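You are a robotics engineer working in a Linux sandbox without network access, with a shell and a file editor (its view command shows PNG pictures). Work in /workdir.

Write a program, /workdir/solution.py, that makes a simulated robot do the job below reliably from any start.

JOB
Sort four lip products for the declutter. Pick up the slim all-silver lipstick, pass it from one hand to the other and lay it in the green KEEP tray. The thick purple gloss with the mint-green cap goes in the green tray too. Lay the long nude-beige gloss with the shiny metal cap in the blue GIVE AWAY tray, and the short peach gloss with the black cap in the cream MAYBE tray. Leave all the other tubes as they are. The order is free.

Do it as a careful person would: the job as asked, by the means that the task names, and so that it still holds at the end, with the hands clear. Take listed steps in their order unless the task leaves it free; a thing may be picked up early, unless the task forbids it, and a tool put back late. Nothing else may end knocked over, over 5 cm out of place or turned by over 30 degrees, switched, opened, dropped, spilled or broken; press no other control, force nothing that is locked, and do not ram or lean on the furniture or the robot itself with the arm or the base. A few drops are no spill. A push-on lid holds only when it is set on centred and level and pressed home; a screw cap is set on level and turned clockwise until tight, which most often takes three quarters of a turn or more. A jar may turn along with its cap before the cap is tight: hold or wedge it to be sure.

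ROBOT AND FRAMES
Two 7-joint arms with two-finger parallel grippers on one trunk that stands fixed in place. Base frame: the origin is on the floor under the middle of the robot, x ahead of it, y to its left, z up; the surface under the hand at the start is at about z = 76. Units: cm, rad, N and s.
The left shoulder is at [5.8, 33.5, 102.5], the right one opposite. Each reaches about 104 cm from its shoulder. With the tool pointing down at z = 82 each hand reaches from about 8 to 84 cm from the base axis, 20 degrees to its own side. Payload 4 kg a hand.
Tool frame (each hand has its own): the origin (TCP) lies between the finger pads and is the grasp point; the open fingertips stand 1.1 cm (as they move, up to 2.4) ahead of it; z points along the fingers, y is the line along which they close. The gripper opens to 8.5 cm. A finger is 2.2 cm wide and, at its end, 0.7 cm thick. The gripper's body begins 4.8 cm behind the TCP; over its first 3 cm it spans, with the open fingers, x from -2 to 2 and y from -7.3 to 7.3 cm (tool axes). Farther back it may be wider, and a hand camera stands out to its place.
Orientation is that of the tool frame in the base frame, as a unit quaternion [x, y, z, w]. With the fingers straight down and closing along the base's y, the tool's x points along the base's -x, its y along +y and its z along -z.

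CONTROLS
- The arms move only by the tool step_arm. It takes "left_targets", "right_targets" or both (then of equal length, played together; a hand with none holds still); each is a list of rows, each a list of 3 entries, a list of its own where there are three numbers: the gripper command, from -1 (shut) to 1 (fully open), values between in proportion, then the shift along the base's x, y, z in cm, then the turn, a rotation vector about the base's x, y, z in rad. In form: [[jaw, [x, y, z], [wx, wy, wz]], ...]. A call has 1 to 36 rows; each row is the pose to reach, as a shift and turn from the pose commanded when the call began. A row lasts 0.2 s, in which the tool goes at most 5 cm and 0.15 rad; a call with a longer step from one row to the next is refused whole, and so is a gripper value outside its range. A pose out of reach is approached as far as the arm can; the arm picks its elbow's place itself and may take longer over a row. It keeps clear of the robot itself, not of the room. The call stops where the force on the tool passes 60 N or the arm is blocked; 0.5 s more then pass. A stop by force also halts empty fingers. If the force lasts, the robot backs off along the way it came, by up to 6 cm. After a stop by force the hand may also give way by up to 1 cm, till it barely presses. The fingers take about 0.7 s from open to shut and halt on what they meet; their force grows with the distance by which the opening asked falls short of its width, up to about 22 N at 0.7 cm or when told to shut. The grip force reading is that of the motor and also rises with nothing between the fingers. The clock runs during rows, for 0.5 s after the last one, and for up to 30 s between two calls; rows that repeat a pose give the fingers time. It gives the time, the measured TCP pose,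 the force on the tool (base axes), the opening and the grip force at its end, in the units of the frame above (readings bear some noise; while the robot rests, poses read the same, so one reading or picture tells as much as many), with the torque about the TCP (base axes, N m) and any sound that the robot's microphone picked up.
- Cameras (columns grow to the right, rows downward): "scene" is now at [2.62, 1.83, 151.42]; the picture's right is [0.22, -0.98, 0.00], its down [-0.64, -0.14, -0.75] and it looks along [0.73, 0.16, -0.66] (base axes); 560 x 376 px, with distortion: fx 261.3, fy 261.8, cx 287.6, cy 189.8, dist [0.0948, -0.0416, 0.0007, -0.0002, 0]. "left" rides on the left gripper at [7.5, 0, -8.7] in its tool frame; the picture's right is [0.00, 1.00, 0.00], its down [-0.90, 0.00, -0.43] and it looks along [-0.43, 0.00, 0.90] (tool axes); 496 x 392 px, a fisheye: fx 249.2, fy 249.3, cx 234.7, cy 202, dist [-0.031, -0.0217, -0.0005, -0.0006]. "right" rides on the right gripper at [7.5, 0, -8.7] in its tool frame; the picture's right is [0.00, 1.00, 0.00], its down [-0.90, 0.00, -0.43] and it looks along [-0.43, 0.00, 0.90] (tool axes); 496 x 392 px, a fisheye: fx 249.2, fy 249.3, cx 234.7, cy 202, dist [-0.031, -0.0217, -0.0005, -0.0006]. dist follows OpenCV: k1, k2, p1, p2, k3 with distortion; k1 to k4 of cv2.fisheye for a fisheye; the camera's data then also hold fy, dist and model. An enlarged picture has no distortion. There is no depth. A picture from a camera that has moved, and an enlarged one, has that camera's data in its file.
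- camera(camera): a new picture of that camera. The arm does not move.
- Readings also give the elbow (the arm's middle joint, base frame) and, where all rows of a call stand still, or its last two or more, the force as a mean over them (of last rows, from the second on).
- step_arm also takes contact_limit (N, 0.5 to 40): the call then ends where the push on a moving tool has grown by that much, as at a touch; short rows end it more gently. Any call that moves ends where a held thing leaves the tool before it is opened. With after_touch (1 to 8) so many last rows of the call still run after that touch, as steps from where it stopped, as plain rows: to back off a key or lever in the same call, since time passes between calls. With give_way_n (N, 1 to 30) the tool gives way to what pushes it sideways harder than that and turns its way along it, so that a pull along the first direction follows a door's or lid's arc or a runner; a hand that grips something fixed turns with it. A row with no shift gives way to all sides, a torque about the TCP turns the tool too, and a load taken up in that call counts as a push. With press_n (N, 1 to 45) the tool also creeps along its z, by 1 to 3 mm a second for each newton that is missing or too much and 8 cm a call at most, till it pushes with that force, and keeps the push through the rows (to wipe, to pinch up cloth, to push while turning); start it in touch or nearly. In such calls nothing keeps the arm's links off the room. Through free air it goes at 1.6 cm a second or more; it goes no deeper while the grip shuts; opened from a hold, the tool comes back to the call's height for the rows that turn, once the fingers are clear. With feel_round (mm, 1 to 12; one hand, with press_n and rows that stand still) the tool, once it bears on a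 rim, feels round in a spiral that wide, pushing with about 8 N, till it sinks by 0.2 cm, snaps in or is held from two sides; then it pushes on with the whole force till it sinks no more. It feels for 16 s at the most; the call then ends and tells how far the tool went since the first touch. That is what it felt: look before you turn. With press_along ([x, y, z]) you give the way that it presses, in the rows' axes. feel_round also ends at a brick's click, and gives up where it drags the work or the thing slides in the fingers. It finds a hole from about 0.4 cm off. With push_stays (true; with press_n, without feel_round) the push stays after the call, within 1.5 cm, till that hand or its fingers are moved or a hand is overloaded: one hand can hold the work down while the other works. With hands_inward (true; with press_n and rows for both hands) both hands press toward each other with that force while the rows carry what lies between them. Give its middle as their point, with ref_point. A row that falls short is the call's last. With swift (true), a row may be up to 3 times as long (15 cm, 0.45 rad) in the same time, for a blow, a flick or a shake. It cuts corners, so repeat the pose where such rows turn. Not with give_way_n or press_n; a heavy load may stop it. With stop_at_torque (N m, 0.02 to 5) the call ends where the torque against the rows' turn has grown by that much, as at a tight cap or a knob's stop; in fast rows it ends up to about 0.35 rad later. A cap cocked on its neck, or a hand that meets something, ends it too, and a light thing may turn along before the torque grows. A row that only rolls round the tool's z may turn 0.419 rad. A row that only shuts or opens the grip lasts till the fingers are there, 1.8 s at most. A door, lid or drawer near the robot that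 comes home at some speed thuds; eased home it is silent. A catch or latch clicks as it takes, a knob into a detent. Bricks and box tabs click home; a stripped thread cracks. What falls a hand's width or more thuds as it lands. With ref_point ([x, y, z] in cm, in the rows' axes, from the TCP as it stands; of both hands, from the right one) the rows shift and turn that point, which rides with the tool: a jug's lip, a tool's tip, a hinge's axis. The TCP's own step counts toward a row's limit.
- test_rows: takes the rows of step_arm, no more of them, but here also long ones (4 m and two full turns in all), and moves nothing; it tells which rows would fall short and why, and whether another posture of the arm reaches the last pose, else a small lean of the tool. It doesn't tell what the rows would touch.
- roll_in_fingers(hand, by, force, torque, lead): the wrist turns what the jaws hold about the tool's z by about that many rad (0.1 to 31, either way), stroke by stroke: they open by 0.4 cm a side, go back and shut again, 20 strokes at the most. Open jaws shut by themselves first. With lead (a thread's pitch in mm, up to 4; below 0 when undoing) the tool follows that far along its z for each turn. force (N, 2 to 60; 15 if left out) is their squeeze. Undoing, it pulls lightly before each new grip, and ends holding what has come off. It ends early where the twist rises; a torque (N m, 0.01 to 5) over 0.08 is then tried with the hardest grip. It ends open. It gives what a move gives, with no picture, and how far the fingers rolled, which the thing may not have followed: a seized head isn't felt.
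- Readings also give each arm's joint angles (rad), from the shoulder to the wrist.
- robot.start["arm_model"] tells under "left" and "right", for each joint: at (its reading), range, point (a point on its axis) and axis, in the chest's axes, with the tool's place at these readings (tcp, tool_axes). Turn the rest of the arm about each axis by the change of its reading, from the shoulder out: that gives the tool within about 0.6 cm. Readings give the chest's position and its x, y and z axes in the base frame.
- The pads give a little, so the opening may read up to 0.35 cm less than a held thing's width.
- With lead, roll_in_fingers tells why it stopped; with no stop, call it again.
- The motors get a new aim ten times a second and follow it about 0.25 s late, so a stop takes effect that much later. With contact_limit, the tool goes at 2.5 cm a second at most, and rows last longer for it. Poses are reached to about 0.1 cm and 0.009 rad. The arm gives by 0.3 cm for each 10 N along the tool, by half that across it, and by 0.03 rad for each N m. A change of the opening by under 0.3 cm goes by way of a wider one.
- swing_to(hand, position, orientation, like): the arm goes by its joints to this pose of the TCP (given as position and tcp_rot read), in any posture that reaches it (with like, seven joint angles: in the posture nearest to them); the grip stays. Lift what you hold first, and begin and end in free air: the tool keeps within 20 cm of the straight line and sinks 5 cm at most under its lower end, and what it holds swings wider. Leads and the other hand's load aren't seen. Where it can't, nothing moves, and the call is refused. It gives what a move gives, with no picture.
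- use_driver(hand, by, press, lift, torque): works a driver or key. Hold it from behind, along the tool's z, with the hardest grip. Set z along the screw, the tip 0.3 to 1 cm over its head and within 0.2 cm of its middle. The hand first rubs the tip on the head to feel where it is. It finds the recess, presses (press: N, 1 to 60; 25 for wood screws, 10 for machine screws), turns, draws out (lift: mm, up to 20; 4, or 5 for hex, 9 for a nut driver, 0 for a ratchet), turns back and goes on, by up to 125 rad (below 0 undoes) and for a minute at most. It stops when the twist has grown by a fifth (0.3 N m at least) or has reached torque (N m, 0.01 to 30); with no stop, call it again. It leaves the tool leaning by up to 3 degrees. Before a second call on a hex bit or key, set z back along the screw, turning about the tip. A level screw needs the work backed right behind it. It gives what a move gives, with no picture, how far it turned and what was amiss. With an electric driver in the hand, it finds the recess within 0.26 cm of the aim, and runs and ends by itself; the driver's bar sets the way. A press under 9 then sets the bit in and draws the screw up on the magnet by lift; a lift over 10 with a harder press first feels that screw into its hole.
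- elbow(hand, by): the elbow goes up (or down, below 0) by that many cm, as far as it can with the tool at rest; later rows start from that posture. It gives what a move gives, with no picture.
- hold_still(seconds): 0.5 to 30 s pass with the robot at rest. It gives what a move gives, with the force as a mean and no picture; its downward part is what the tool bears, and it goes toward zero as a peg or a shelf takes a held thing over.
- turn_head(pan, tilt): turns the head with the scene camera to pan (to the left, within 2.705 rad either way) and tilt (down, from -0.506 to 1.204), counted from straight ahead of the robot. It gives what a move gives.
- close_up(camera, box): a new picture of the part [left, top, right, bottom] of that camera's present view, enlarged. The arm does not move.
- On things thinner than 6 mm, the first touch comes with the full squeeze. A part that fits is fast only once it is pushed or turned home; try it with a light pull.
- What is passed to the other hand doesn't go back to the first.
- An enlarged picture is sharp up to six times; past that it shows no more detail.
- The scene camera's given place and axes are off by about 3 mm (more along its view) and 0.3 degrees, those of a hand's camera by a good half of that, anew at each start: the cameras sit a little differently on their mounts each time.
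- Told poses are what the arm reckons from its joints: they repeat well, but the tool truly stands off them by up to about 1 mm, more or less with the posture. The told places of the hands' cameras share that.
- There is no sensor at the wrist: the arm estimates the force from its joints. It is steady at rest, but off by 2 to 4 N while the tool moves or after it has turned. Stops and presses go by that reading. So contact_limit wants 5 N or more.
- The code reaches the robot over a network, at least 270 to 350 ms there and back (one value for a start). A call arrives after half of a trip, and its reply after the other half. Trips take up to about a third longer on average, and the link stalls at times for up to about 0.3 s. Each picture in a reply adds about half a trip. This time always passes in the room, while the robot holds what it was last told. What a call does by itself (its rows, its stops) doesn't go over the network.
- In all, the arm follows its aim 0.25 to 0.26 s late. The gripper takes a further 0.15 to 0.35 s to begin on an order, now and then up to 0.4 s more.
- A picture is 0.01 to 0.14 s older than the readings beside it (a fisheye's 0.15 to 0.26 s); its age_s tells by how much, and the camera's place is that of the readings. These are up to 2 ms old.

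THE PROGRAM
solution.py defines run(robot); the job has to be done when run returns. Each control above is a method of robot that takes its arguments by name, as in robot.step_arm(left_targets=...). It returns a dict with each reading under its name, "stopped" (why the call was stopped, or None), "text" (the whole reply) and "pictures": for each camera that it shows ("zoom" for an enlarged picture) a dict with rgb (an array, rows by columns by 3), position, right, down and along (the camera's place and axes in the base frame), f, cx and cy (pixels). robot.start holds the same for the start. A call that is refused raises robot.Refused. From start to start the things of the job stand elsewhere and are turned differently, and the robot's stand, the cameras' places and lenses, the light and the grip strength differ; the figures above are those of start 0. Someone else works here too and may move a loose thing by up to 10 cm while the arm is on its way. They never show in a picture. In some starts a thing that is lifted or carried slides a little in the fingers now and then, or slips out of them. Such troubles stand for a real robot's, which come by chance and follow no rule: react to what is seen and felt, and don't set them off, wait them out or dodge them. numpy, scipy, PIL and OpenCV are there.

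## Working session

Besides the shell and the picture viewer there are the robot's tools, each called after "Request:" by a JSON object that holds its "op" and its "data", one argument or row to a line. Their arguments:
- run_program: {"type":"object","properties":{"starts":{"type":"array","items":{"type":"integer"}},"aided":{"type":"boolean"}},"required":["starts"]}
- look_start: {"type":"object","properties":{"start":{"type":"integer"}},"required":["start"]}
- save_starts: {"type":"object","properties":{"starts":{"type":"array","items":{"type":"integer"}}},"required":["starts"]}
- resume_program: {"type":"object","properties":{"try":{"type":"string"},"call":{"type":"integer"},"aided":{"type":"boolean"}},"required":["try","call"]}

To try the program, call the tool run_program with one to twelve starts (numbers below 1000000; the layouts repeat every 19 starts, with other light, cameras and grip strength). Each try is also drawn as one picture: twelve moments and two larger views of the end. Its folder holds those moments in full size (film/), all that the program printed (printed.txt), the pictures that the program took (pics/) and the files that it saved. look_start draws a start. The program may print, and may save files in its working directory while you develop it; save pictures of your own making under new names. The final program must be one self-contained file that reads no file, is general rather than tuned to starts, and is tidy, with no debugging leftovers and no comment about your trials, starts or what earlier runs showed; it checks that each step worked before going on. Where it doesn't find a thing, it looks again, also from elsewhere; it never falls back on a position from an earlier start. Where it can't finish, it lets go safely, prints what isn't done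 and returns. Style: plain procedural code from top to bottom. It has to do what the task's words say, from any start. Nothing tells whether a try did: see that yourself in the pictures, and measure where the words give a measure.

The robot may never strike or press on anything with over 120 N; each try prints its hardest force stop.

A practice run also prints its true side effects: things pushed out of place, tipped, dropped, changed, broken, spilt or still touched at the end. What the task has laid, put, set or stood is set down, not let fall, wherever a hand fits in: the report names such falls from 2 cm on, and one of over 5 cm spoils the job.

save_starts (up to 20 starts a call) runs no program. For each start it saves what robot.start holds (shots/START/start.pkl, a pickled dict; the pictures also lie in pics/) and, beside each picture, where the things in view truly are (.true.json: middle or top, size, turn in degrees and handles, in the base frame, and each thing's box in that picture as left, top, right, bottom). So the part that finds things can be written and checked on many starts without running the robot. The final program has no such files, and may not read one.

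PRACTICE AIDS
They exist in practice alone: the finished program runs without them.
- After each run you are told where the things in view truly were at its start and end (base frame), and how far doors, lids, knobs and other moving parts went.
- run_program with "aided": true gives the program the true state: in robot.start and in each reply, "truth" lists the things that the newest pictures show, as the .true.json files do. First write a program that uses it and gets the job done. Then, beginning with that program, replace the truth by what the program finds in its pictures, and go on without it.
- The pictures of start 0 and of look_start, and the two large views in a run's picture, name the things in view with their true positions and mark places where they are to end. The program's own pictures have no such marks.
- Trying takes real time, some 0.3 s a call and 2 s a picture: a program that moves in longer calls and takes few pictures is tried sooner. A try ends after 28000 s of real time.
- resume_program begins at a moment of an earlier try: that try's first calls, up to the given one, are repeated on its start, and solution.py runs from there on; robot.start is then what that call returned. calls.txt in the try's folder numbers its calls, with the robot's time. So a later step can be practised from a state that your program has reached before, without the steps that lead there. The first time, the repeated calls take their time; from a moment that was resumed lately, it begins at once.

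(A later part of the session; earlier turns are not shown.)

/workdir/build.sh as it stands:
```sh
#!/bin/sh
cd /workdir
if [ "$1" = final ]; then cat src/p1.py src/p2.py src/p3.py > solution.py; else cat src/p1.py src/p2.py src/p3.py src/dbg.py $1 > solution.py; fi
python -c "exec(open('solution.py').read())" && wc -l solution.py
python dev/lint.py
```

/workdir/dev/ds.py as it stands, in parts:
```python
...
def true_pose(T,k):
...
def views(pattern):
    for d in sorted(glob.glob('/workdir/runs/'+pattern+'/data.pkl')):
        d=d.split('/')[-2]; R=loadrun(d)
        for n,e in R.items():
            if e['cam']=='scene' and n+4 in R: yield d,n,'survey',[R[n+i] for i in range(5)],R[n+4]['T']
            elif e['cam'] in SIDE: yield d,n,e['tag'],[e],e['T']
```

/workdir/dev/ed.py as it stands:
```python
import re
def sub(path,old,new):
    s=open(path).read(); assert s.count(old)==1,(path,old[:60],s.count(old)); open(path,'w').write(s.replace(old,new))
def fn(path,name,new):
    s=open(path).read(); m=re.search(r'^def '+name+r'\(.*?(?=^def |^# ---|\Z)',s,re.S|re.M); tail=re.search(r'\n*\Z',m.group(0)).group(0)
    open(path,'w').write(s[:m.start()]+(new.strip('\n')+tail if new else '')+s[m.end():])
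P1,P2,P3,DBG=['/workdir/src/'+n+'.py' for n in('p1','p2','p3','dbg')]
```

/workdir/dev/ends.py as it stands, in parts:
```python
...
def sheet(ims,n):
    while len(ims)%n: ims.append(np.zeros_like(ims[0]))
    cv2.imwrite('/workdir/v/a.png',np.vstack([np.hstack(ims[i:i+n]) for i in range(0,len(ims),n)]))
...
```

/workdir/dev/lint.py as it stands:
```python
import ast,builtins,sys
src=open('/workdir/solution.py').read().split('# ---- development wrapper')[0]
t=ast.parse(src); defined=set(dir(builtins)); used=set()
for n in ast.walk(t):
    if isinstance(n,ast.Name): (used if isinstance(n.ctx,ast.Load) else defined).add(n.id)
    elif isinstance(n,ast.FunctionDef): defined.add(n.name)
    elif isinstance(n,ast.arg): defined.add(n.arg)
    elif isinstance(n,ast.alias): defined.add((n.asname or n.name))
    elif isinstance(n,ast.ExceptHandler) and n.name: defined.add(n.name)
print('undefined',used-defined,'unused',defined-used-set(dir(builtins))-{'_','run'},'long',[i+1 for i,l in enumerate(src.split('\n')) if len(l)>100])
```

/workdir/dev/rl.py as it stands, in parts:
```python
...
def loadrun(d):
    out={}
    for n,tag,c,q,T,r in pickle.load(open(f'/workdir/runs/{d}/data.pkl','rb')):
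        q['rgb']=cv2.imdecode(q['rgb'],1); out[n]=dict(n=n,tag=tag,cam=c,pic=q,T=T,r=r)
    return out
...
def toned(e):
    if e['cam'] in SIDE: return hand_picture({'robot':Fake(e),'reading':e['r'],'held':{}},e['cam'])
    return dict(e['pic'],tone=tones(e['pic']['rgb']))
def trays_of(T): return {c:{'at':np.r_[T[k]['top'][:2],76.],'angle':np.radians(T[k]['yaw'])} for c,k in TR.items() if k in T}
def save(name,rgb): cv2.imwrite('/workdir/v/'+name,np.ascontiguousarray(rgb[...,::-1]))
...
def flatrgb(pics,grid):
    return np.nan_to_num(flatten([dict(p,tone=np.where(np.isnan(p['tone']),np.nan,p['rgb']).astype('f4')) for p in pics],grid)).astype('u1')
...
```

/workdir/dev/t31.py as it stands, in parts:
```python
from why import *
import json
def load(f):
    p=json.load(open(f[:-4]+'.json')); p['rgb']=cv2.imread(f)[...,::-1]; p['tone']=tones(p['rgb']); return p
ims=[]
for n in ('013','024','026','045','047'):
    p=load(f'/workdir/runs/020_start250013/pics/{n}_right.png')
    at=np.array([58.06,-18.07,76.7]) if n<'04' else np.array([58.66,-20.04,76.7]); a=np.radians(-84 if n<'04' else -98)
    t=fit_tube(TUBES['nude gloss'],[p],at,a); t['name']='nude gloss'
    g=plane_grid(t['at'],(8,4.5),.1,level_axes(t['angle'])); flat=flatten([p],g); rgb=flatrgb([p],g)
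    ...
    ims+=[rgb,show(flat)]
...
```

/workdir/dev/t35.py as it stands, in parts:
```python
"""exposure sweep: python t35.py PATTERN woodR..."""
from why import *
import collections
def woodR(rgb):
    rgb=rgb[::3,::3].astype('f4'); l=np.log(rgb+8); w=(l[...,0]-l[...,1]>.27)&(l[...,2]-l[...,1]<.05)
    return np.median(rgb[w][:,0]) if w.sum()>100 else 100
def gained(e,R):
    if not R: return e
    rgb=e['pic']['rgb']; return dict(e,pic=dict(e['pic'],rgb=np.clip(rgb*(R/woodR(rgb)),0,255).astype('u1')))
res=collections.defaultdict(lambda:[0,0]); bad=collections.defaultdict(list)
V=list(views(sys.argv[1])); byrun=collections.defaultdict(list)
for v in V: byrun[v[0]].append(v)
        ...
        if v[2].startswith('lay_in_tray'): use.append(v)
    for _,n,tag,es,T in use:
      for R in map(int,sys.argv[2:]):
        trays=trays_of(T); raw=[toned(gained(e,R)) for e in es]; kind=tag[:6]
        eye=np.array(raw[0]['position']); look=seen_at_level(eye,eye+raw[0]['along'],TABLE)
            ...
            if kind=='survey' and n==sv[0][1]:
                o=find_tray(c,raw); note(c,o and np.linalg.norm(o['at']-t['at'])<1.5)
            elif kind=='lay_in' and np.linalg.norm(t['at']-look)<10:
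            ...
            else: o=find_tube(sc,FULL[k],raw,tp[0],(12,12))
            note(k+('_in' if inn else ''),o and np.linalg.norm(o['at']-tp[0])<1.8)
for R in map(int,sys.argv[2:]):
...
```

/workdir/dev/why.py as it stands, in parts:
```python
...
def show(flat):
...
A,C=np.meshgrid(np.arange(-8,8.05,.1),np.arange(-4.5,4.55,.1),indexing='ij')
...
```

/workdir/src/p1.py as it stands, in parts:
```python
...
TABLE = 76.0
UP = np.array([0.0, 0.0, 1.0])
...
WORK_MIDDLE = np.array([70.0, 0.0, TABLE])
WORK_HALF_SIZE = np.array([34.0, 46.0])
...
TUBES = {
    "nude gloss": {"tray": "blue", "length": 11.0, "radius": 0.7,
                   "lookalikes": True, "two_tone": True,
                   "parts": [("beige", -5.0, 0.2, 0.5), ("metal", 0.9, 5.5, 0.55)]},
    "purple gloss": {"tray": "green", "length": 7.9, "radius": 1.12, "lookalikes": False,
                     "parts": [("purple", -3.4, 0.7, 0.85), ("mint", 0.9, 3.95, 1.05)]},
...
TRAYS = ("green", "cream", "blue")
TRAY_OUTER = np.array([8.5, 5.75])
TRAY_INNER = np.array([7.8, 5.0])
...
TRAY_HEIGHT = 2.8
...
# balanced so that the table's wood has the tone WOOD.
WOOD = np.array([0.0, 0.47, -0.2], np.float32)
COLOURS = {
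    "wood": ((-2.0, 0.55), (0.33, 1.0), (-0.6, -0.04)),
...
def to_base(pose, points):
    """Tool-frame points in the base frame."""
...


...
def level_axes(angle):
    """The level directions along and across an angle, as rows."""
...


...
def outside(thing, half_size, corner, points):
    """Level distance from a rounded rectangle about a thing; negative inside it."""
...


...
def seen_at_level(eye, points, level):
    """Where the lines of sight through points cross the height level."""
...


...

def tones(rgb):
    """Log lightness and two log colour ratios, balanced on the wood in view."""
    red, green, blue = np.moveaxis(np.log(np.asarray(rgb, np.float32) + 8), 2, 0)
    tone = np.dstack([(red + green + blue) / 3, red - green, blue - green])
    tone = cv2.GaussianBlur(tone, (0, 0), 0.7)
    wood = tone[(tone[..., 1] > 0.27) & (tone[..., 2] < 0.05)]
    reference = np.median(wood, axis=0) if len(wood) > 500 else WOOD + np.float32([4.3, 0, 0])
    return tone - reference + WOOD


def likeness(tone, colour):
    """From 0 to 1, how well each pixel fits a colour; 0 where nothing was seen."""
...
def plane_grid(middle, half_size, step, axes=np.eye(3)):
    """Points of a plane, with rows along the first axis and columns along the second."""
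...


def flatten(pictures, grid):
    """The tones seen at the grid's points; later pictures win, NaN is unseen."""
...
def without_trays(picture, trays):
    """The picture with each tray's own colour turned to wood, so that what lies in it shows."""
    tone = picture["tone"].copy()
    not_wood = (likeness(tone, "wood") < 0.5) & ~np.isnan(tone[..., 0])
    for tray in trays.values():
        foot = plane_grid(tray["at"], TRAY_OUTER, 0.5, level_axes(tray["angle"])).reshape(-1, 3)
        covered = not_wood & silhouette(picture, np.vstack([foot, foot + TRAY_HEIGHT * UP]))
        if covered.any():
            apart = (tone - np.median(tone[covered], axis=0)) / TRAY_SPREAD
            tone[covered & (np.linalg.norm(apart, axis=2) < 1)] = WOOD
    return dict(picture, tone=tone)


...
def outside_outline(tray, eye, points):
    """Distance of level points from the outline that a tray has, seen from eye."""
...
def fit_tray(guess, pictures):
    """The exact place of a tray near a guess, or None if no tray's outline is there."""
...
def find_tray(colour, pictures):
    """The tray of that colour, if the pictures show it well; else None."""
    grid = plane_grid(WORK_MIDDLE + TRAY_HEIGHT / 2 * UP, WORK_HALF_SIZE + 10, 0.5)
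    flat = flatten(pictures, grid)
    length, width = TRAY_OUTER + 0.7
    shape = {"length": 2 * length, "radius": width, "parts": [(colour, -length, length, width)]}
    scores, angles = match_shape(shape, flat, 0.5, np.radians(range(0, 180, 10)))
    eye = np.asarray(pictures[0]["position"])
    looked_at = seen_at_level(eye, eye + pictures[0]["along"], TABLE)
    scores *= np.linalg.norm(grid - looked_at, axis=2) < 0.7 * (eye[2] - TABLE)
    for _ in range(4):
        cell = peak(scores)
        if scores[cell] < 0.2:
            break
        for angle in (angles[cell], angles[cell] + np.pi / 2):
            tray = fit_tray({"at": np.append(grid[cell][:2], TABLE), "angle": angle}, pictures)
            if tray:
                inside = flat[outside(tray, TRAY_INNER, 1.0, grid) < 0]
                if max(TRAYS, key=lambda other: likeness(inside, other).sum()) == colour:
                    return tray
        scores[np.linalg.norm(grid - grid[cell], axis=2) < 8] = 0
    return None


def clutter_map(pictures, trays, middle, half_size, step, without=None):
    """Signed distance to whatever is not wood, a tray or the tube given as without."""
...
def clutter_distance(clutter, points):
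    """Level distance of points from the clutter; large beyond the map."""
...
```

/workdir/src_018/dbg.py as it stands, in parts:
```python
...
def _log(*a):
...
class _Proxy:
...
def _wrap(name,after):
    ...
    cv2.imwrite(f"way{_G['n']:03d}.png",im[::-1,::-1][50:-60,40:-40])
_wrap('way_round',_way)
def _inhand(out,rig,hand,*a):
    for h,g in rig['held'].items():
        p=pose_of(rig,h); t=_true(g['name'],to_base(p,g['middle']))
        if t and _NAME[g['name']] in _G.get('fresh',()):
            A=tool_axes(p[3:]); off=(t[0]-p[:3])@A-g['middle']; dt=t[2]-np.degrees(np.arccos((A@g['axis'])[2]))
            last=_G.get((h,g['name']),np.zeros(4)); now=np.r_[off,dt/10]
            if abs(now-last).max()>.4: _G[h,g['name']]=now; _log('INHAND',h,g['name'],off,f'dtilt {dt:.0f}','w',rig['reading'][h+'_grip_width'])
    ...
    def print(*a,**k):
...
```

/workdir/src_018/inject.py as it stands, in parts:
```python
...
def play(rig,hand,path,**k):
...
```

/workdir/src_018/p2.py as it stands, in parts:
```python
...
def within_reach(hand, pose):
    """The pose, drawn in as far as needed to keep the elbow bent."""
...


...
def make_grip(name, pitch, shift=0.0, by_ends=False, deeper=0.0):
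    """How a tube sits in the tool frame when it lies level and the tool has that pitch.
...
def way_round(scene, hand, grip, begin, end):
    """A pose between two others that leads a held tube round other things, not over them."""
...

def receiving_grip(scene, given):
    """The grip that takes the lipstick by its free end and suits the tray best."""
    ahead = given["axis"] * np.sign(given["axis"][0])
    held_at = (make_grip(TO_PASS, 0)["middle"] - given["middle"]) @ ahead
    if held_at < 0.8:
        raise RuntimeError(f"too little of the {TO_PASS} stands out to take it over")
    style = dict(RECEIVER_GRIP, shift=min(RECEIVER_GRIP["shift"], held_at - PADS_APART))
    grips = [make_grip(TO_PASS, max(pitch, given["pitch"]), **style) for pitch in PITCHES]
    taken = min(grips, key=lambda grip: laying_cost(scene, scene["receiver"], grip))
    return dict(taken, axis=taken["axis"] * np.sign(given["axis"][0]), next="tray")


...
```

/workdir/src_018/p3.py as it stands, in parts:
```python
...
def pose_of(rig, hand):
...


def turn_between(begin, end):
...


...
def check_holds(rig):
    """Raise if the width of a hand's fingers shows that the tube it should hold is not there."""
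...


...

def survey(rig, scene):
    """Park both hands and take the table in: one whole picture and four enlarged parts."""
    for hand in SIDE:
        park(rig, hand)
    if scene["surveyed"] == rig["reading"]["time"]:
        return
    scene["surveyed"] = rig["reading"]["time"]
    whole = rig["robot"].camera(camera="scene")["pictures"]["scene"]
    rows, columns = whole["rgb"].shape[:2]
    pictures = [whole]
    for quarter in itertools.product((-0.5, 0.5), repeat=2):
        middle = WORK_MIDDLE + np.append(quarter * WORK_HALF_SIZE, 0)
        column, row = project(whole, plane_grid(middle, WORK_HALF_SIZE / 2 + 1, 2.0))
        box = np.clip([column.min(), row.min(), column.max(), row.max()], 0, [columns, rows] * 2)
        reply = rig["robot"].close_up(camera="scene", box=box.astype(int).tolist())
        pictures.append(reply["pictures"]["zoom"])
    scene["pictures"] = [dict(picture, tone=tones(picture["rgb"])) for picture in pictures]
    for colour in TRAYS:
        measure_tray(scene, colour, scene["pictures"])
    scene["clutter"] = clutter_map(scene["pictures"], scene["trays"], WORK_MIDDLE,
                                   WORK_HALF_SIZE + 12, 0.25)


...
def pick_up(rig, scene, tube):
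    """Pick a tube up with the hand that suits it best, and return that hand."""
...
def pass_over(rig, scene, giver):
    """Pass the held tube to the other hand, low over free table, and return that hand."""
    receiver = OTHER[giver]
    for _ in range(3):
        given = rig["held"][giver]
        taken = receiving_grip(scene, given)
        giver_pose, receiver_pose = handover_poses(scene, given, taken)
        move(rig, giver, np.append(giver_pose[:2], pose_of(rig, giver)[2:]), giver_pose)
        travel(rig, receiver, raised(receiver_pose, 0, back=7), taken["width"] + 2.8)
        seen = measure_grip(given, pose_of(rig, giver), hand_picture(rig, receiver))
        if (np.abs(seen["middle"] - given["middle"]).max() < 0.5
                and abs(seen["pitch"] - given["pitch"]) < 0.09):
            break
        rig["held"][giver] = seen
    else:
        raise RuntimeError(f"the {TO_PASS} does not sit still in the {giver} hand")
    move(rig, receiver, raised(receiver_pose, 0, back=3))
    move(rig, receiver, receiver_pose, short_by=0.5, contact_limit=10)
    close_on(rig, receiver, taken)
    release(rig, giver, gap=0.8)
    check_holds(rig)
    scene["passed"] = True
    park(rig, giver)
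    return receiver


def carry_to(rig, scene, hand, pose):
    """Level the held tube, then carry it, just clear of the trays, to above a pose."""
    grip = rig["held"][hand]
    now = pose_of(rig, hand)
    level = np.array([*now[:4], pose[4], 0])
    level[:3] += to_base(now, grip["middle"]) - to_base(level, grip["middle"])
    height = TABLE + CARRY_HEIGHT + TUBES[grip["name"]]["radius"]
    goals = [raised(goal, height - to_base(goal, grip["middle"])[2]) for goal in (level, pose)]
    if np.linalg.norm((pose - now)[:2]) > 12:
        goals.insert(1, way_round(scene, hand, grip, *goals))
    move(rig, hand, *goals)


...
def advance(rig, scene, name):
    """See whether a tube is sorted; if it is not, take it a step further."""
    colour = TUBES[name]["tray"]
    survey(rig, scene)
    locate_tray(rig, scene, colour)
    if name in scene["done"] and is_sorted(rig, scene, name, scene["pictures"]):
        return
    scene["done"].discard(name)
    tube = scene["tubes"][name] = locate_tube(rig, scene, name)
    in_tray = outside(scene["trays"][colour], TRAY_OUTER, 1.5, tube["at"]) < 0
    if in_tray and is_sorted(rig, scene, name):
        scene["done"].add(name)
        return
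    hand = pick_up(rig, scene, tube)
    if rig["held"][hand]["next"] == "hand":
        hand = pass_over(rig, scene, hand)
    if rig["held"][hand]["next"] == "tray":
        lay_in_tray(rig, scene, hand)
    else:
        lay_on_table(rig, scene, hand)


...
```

View /workdir/v/a.png

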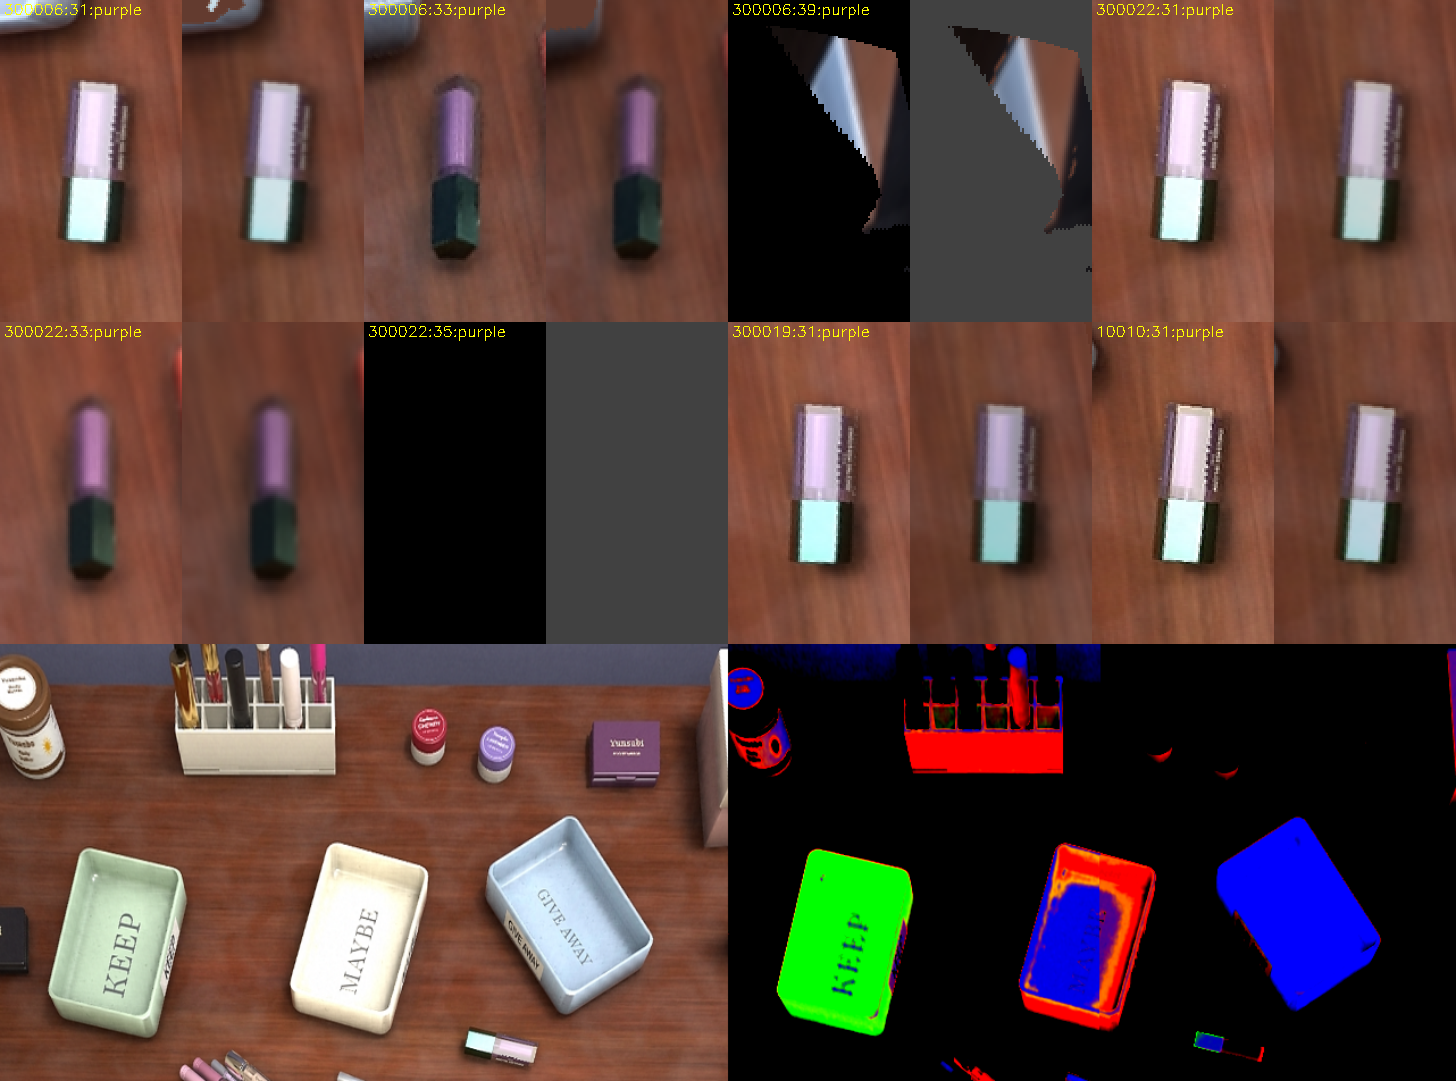

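```bash
cd /workdir/dev && python - <<'E'
s=open('t35.py').read()
s=s.replace("""def gained(e,R):
    if not R: return e
    rgb=e['pic']['rgb']; return dict(e,pic=dict(e['pic'],rgb=np.clip(rgb*(R/woodR(rgb)),0,255).astype('u1')))""",
"""def gained(e,R,es):
    g=R*(.7 if len(es)>1 else 1)/woodR(es[-1]['pic']['rgb'])
    if not R or (g<1 and R>100): return e
    rgb=e['pic']['rgb']; return dict(e,pic=dict(e['pic'],rgb=np.clip(rgb*g,0,255).astype('u1')))""").replace("gained(e,R))","gained(e,R,es))")
s=s.replace("from why import *","from why import *\nimport rl\nif os.environ.get('OLD'): exec(open('/workdir/src_018/p1.py').read(),rl.__dict__)")
s=s.replace("V=list(views(sys.argv[1]))","V=[v for p in sys.argv[1].split(',') for v in views(p)]")
open('t35.py','w').write(s)
from ed import *
import inspect; print(inspect.getsource(sub),inspect.getsource(fn))
E
```

```text
def sub(path,old,new):
    s=open(path).read(); assert s.count(old)==1,(path,old[:60],s.count(old)); open(path,'w').write(s.replace(old,new))
 def fn(path,name,new):
    s=open(path).read(); m=re.search(r'^def '+name+r'\(.*?(?=^def |^# ---|\Z)',s,re.S|re.M); tail=re.search(r'\n*\Z',m.group(0)).group(0)
    open(path,'w').write(s[:m.start()]+(new.strip('\n')+tail if new else '')+s[m.end():])
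```

```bash
cd /workdir/dev && python - <<'E'
from ed import *
sub(P1,"""    red, green, blue = np.moveaxis(np.log(np.asarray(rgb, np.float32) + 8), 2, 0)
""","""    light = np.log(np.asarray(rgb, np.float32) + 8)
    # A channel that has run into its limit is stronger than it reads.
    light = np.where(np.asarray(rgb) > 247, light.max(axis=2, keepdims=True) + 0.07, light)
    red, green, blue = np.moveaxis(light, 2, 0)
""")
fn(P1,'tones','''
def tones(rgb):
    """Log lightness and two log colour ratios, balanced on the wood in view."""
    light = np.log(np.asarray(rgb, np.float32) + 8)
    red, green, blue = np.moveaxis(cv2.GaussianBlur(light, (0, 0), 0.7), 2, 0)
    wood = light[(red - green > 0.27) & (blue - green < 0.05)]
    light -= np.median(wood, axis=0) - np.linalg.solve(TO_TONE, WOOD) if len(wood) > 500 else 4.3
    # A channel that has run into its limit is stronger than it reads.
    light = np.where(np.asarray(rgb) > 247, light.max(axis=2, keepdims=True) + 0.07, light)
    return cv2.GaussianBlur(light @ TO_TONE.T, (0, 0), 0.7)
''')
sub(P1,"WOOD = np.array([0.0, 0.47, -0.2], np.float32)\n","TO_TONE = np.array([[1 / 3, 1 / 3, 1 / 3], [1, -1, 0], [0, -1, 1]], np.float32)\nWOOD = np.array([0.0, 0.47, -0.2], np.float32)\n")
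E
python - <<'E'
from ds import *
ns={}; exec(open('/workdir/src_018/p1.py').read(),ns)
R=loadrun('019_start57001')
for n in list(R)[:12]:
    rgb=R[n]['pic']['rgb']; t=time.time(); a=tones(rgb); t1=time.time(); b=ns['tones'](rgb); print(n,a.dtype,np.median((a-b).reshape(-1,3),axis=0)*100,round(t1-t,3),round(time.time()-t1,3))
E
```

```text
4 float32 [ 0.73  2.   -1.68] 0.031 0.021
5 float32 [-0.3   0.32  0.33] 0.029 0.026
6 float32 [-0.67 -1.11 -1.06] 0.027 0.027
7 float32 [0.27 0.74 1.33] 0.018 0.02
8 float32 [ 0.03 -0.55 -0.67] 0.027 0.021
10 float32 [ 0.53 -1.05  1.21] 0.026 0.023
12 float32 [ 0.49 -0.74  0.7 ] 0.026 0.023
18 float32 [-0.31 -0.01  1.78] 0.025 0.021
24 float32 [-0.47 -3.65  1.01] 0.024 0.02
27 float32 [ 0.83  2.01 -1.7 ] 0.024 0.02
28 float32 [-0.2   0.39  0.16] 0.029 0.027
29 float32 [-0.23 -0.57  0.11] 0.029 0.026
```

```bash
cd /workdir/dev && python - <<'E'
from ed import *
fn(P1,'tones','''
def tones(rgb):
    """Log lightness and two log colour ratios, balanced on the wood in view."""
    light = np.log(np.asarray(rgb, np.float32) + 8) - 4.3
    tone = cv2.GaussianBlur(light @ TO_TONE, (0, 0), 0.7)
    wood = tone[(tone[..., 1] > 0.27) & (tone[..., 2] < 0.05)]
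    if len(wood) > 500:
        light -= (np.median(wood, axis=0) - WOOD) @ np.linalg.inv(TO_TONE)
    # A channel that has run into its limit is stronger than it reads.
    light = np.where(np.asarray(rgb) > 247, light.max(axis=2, keepdims=True) + 0.07, light)
    return cv2.GaussianBlur(light @ TO_TONE, (0, 0), 0.7)
''')
sub(P1,"[0, -1, 1]], np.float32)\n","[0, -1, 1]], np.float32).T\n")
E
time (OLD=1 OMP_NUM_THREADS=1 timeout 570 python t35.py '019*,026*' 0 160 > old.txt & OMP_NUM_THREADS=1 timeout 570 python t35.py '019*,026*' 160 0 > new.txt; wait); cat old.txt; echo; cat new.txt
```

```text
0 survey blue 16/18 cream 17/18 nude_in 16/18 purple 16/18 purple_in 17/18 silver_in 16/18
0 pick_u 
0 lay_in 
160 survey blue 15/18 cream 7/18 green 17/18 nude 16/18 nude_in 16/18 purple 9/18 purple_in 17/18 silver_in 7/18
160 pick_u nude 15/20 peach 18/20 silver 20/21
160 lay_in nude_in 4/18 peach_in 4/17 silver_in 0/4

160 survey blue 16/18 nude_in 16/18 purple 13/18 purple_in 17/18 silver_in 7/18
160 pick_u nude 18/20 peach 19/20
160 lay_in nude_in 10/18 peach_in 6/17 purple_in 31/32 silver_in 0/4
0 survey blue 16/18 nude_in 16/18 purple_in 17/18 silver_in 16/18
0 pick_u 
0 lay_in nude_in 17/18
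real	8m54.708s
user	16m45.943s
sys	0m7.895s
```

```bash
cd /workdir/dev && python - <<'E'
from why import *
b=pickle.load(open('bad160.pkl','rb'))
for k,v in b.items():
    if k[0]==0: print(k,v)
def woodR(rgb):
    rgb=rgb[::3,::3].astype('f4'); l=np.log(rgb+8); w=(l[...,0]-l[...,1]>.27)&(l[...,2]-l[...,1]<.05)
    return np.median(rgb[w][:,0]) if w.sum()>100 else 100
import collections
W=collections.defaultdict(list)
for p in('019*','026*','012*'):
  for d,n,tag,es,T in views(p):
    if tag!='survey': W[tag[:6]].append((woodR(es[0]['pic']['rgb']),d[9:],n))
for k,v in W.items(): print(k,np.percentile([x[0] for x in v],[0,10,50,90,100]),sorted(v)[-3:])
E
grep -h "tray 5 blue" ../runs/026_start300006/log.txt | head -2 | cut -c1-150; python why.py 026_start300006:24:nude 026_start300006:31:nude 026_start300019:24:nude 026_start300022:24:nude| cut -c1-200
```

```text
(0, 'survey', 'blue') ['019_start57001:4', '026_start300059:4']
(0, 'survey', 'nude_in') ['019_start57001:111', '026_start300059:139']
(0, 'survey', 'silver_in') ['019_start57005:119', '026_start300059:139']
(0, 'lay_in', 'nude_in') ['026_start300006:24']
(0, 'survey', 'purple_in') ['026_start300022:147']
pick_u [ 79.   89.  101.  118.4 156. ] [(np.float32(138.0), '300094', 91), (np.float32(140.0), '300006', 96), (np.float32(156.0), '300094', 89)]
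lay_in [ 55.  67.  81.  95. 147.] [(np.float32(118.0), '300094', 80), (np.float32(144.0), '300094', 97), (np.float32(147.0), '300094', 103)]
pass_o [ 84.  91. 101. 127. 136.] [(np.float32(131.0), '1909', 96), (np.float32(133.0), '57006', 94), (np.float32(136.0), '300094', 66)]
close_ [ 67.   72.4  97.  110.8 124. ] [(np.float32(113.0), '300006', 51), (np.float32(117.0), '300022', 47), (np.float32(124.0), '300022', 33)]
[8 t16] tray 5 blue [ 73.54 -32.5 ] 87 err [ 0.44 -0.8   0.1 ]
026_start300006:24:nude False False [ 0.69  0.73  0.21 -0.04  0.64  0.1  -0.03  0.91  0.98  0.36  0.13] False
026_start300006:31:nude True False [ 0.94  0.89  0.15  0.01  0.87 -0.    0.04  0.95  0.87  0.82  0.55] True
026_start300019:24:nude True False [ 0.88  0.81  0.24 -0.04  0.73  0.03  0.03  0.97  0.98  0.77  0.6 ] True
026_start300022:24:nude True False [ 0.92  0.73  0.23 -0.01  0.76  0.04  0.03  0.94  0.92  0.69  0.66] True
```

View /workdir/v/a.png

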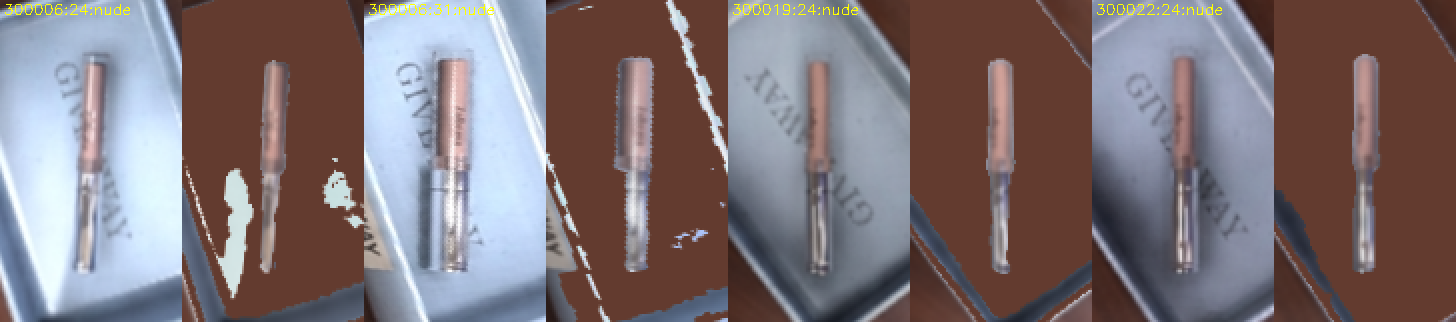

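```bash
cd /workdir/dev && python - <<'E'
from why import *
def woodR(rgb):
    rgb=rgb[::3,::3].astype('f4'); l=np.log(rgb+8); w=(l[...,0]-l[...,1]>.27)&(l[...,2]-l[...,1]<.05)
    return np.median(rgb[w][:,0]) if w.sum()>100 else 100
ims=[]
for d in('019_start57001','026_start300059'):
    R=loadrun(d); raw=[toned(R[n]) for n in range(4,9)]; t=trays_of(R[8]['T'])['blue']
    g=plane_grid(t['at']+1.4*UP,(15,15),.125); f=flatten(raw,g); eye=np.array(raw[0]['position'])
    dist=outside_outline(t,eye,g); w=dist<-.4; a=(dist>.4)&(dist<1.2)
    print(d,fit_tray(t,raw),'tone',np.percentile(f[w],[10,50,90],axis=0).round(3).tolist(),[likeness(f,c)[w].mean().round(2) for c in('wood','pale',*TRAYS)],likeness(f,'pale')[a].mean(), 'off',np.linalg.norm(t['at']-seen_at_level(eye,eye+raw[0]['along'],TABLE))/(eye[2]-TABLE))
    ims+=[flatrgb(raw,g)[::-1,::-1],(np.dstack([likeness(f,c) for c in('wood','pale','blue')])*255).astype('u1')[::-1,::-1]]
b=pickle.load(open('bad160.pkl','rb'))
for k,m in((('lay_in','nude_in'),2),(('lay_in','peach_in'),3),(('lay_in','silver_in'),2),(('survey','silver_in'),3)):
  for s in b[(160,*k)][:m]:
    d,n=s.split(':'); n=int(n); R=loadrun(d); es=[R[n]] if k[0]!='survey' else [R[n+i] for i in range(5)]
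    gain=160*(.7 if len(es)>1 else 1)/woodR(es[-1]['pic']['rgb'])
    raw=[toned(dict(e,pic=dict(e['pic'],rgb=np.clip(e['pic']['rgb']*gain,0,255).astype('u1')))) for e in es]
    T=es[-1]['T']; tp=true_pose(T,k[1][:-3]); g=plane_grid(tp[0],(8,8),.08,level_axes(tp[1]))
    ims+=[flatrgb(raw,g),show(flatten([without_trays(p,trays_of(T)) for p in raw],g))]
save('a.png',sheet(ims,8,(170,170)))
E
```

```text
019_start57001 {'at': array([ 85.53, -18.81,  76.  ]), 'angle': np.float64(0.15830067830064126)} tone [[0.383, -0.144, 0.093], [0.947, -0.123, 0.157], [1.052, -0.047, 0.183]] [np.float32(0.04), np.float32(0.94), np.float32(0.0), np.float32(0.0), np.float32(0.91)] 0.3515631 off 0.30449413987583057
026_start300059 {'at': array([ 87.09, -29.99,  76.  ]), 'angle': np.float64(1.7713749089075452)} tone [[0.257, -0.15, 0.112], [0.942, -0.129, 0.17], [1.045, -0.001, 0.183]] [np.float32(0.05), np.float32(0.92), np.float32(0.0), np.float32(0.0), np.float32(0.89)] 0.3303468 off 0.4377934390242671
```

View /workdir/v/a.png

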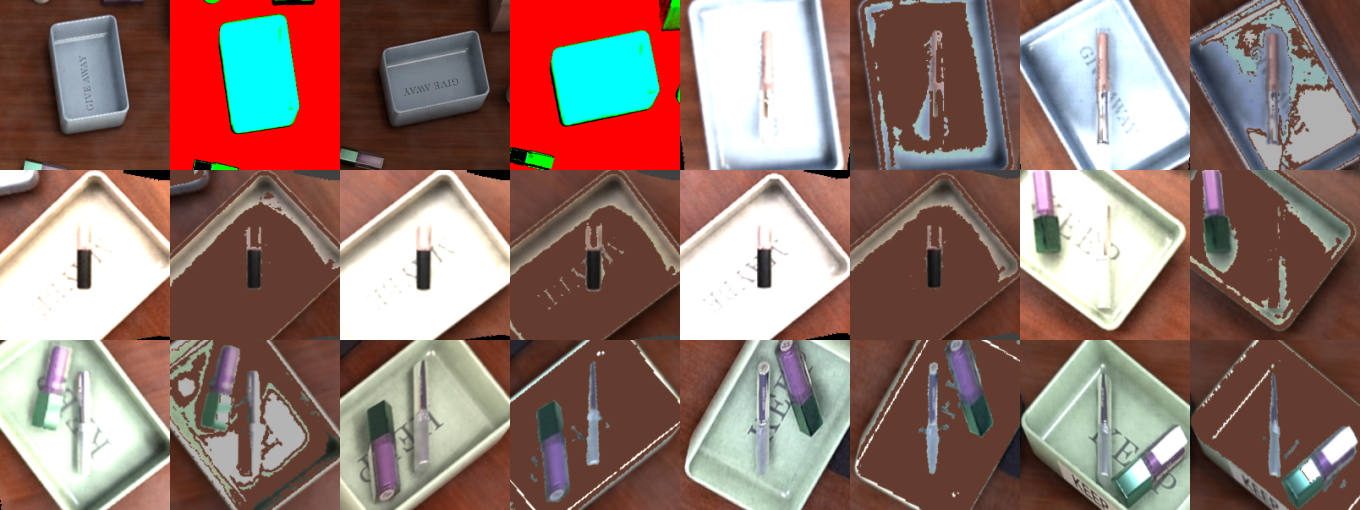

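```bash
cd /workdir/dev && python - <<'E'
from ed import *
sub(P1,"""    for tray in trays.values():
        foot = plane_grid""","""    glare = cv2.morphologyEx(picture["rgb"][..., 1], cv2.MORPH_OPEN, np.ones((9, 9))) > 238
    for tray in trays.values():
        foot = plane_grid""")
sub(P1,"tone[covered & (np.linalg.norm(apart, axis=2) < 1)] = WOOD","tone[covered & (glare | (np.linalg.norm(apart, axis=2) < 1))] = WOOD")
s=open('t35.py').read()
s=s.replace("    for _,n,tag,es,T in use:\n","    for _,n,tag,es,T in use:\n      if not tag.startswith(os.environ.get('ONLY','')): continue\n")
s=s.replace("-t['at'])<1.5)","-t['at'])<2.2)").replace("-tp[0])<1.8)","-tp[0])<2.3)")
open('t35.py','w').write(s)
E
time (ONLY=lay OLD=1 OMP_NUM_THREADS=1 timeout 570 python t35.py '019*,026*' 0 102 112 125 > old.txt & ONLY=lay OMP_NUM_THREADS=1 timeout 570 python t35.py '019*,026*' 125 0 102 112 > new.txt; wait); grep lay old.txt; echo; grep lay new.txt
```

```text
0 lay_in 
102 lay_in 
112 lay_in 
125 lay_in nude_in 17/18

125 lay_in 
0 lay_in 
102 lay_in 
112 lay_in 
real	3m35.178s
user	6m48.817s
sys	0m2.938s
```

```bash
cd /workdir/dev && python - <<'E'
from ed import *
sub(P1,"""            if tray:
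                inside = flat""","""            if tray and (np.abs(tray["at"] - WORK_MIDDLE)[:2] < WORK_HALF_SIZE - 1).all():
                inside = flat""")
sub(P1,'''"""The tray of that colour, if the pictures show it well; else None."""''','''"""The tray of that colour, if the pictures show it well in the work area; else None."""''')
sub(P2,'''def receiving_grip(scene, given):''','''def path_through(begin, goals):
    """Poses, one for each row, that lead smoothly from begin through the goals."""
    path = [begin]
    for goal in goals:
        change = goal - path[-1]
        count = 2 + int(max(np.linalg.norm(change[:3]) / 2.6, np.abs(change[3:]).sum() / 0.085))
        eased = (1 - np.cos(np.linspace(0, np.pi, count + 1)[1:])) / 2
        path.extend(path[-1] + np.outer(eased, change))
    return path


def with_room_to_sag(scene, grip, path):
    """The path, lifted where the long end of a tube held off its middle passes over things."""
    overhang = (grip["middle"] - make_grip(grip["name"], grip["pitch"])["middle"]) @ grip["axis"]
    long_end = np.sign(overhang) * TUBES[grip["name"]]["length"] / 2 * grip["axis"]
    way = np.array([to_base(pose, grip["middle"] + np.linspace(0, long_end, 4)) for pose in path])
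    crossing = clutter_distance(scene["clutter"], way).min(axis=1) < 1
    for tray in scene["trays"].values():
        crossing |= ((outside(tray, TRAY_OUTER, 1.5, way).min(axis=1) < 1.5)
                     & (outside(tray, TRAY_INNER, 1.0, way).max(axis=1) > 0))
    rows = np.arange(len(path))
    rows_apart = np.abs(rows[:, None] - rows[crossing]).min(axis=1, initial=4)
    lifts = (TRAY_HEIGHT + 0.4) * min(abs(overhang) / 2, 1) * np.minimum(4 - rows_apart, 3) / 3
    return [path[0], *map(raised, path, lifts), path[-1]]


def receiving_grip(scene, given):''')
fn(P3,'move','''
def follow(rig, hand, path, short_by=0.5, **options):
    """Go along a path; raise if the hand ends short of it or a tube is lost."""
    path = path[:1] + [within_reach(hand, pose) for pose in path[1:]]
    play(rig, hand, path + path[-1:], **options)
    check_holds(rig)
    reached = pose_of(rig, hand)
    if (np.linalg.norm((reached - path[-1])[:3]) > short_by
            or np.linalg.norm(turn_between(reached, path[-1])) > 0.06):
        raise RuntimeError(f"the {hand} hand stopped short")


def move(rig, hand, *goals, **options):
    follow(rig, hand, path_through(pose_of(rig, hand), goals), **options)


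def carry(rig, scene, hand, *goals):
    path = path_through(pose_of(rig, hand), goals)
    follow(rig, hand, with_room_to_sag(scene, rig["held"][hand], path))
''')
sub(P3,"move(rig, giver, np.append(giver_pose[:2], pose_of(rig, giver)[2:]), giver_pose)","carry(rig, scene, giver, np.append(giver_pose[:2], pose_of(rig, giver)[2:]), giver_pose)")
sub(P3,"""        goals.insert(1, way_round(scene, hand, grip, *goals))
    move(rig, hand, *goals)""","""        goals.insert(1, way_round(scene, hand, grip, *goals))
    carry(rig, scene, hand, *goals)""")
sub(P3,"""    scene["clutter"] = clutter_map(scene["pictures"], scene["trays"], WORK_MIDDLE,
                                   WORK_HALF_SIZE + 12, 0.25)
""","""    map_clutter(scene)
""")
sub(P3,'''def survey(rig, scene):''','''def map_clutter(scene, without=None):
    scene["clutter"] = clutter_map(scene["pictures"], scene["trays"], WORK_MIDDLE,
                                   WORK_HALF_SIZE + 12, 0.25, without)


def survey(rig, scene):''')
sub(P3,"""    hand = pick_up(rig, scene, tube)
    if""","""    hand = pick_up(rig, scene, tube)
    map_clutter(scene, without=tube)
    if""")
sub(DBG,"_wrap('way_round',_way)","""_wrap('way_round',_way)
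def _sag(out,scene,grip,path):
    l=np.array(out[1:-1])[:,2]-np.array(path)[:,2]
    if l.max()>.05: _log('lift',grip['name'],''.join(str(int(round(v))) for v in l),'step',np.linalg.norm(np.diff(np.array(out)[:,:3],axis=0),axis=1).max().round(1))
_wrap('with_room_to_sag',_sag)""")
sub(DBG,"dt=t[2]-np.degrees(np.arccos((A@g['axis'])[2]))","dt=min((t[2]-np.degrees(np.arccos(s*(A@g['axis'])[2])) for s in(1,-1)),key=abs)")
E
cd .. && ./build.sh && cd dev && python t31.py | grep red
```

```text
1249 solution.py
undefined set() unused set() long []
 red [0.1  0.15 0.2  0.23 0.25] [0.02 0.05 0.07 0.09 0.11]
 red [0.14 0.17 0.21 0.23 0.25] [0.02 0.04 0.05 0.07 0.1 ]
 red [0.16 0.19 0.22 0.24 0.25] [0.01 0.04 0.06 0.08 0.1 ]
 red [0.15 0.18 0.21 0.23 0.25] [0.01 0.03 0.05 0.07 0.09]
 red [0.16 0.19 0.22 0.23 0.25] [0.01 0.03 0.05 0.07 0.1 ]
```

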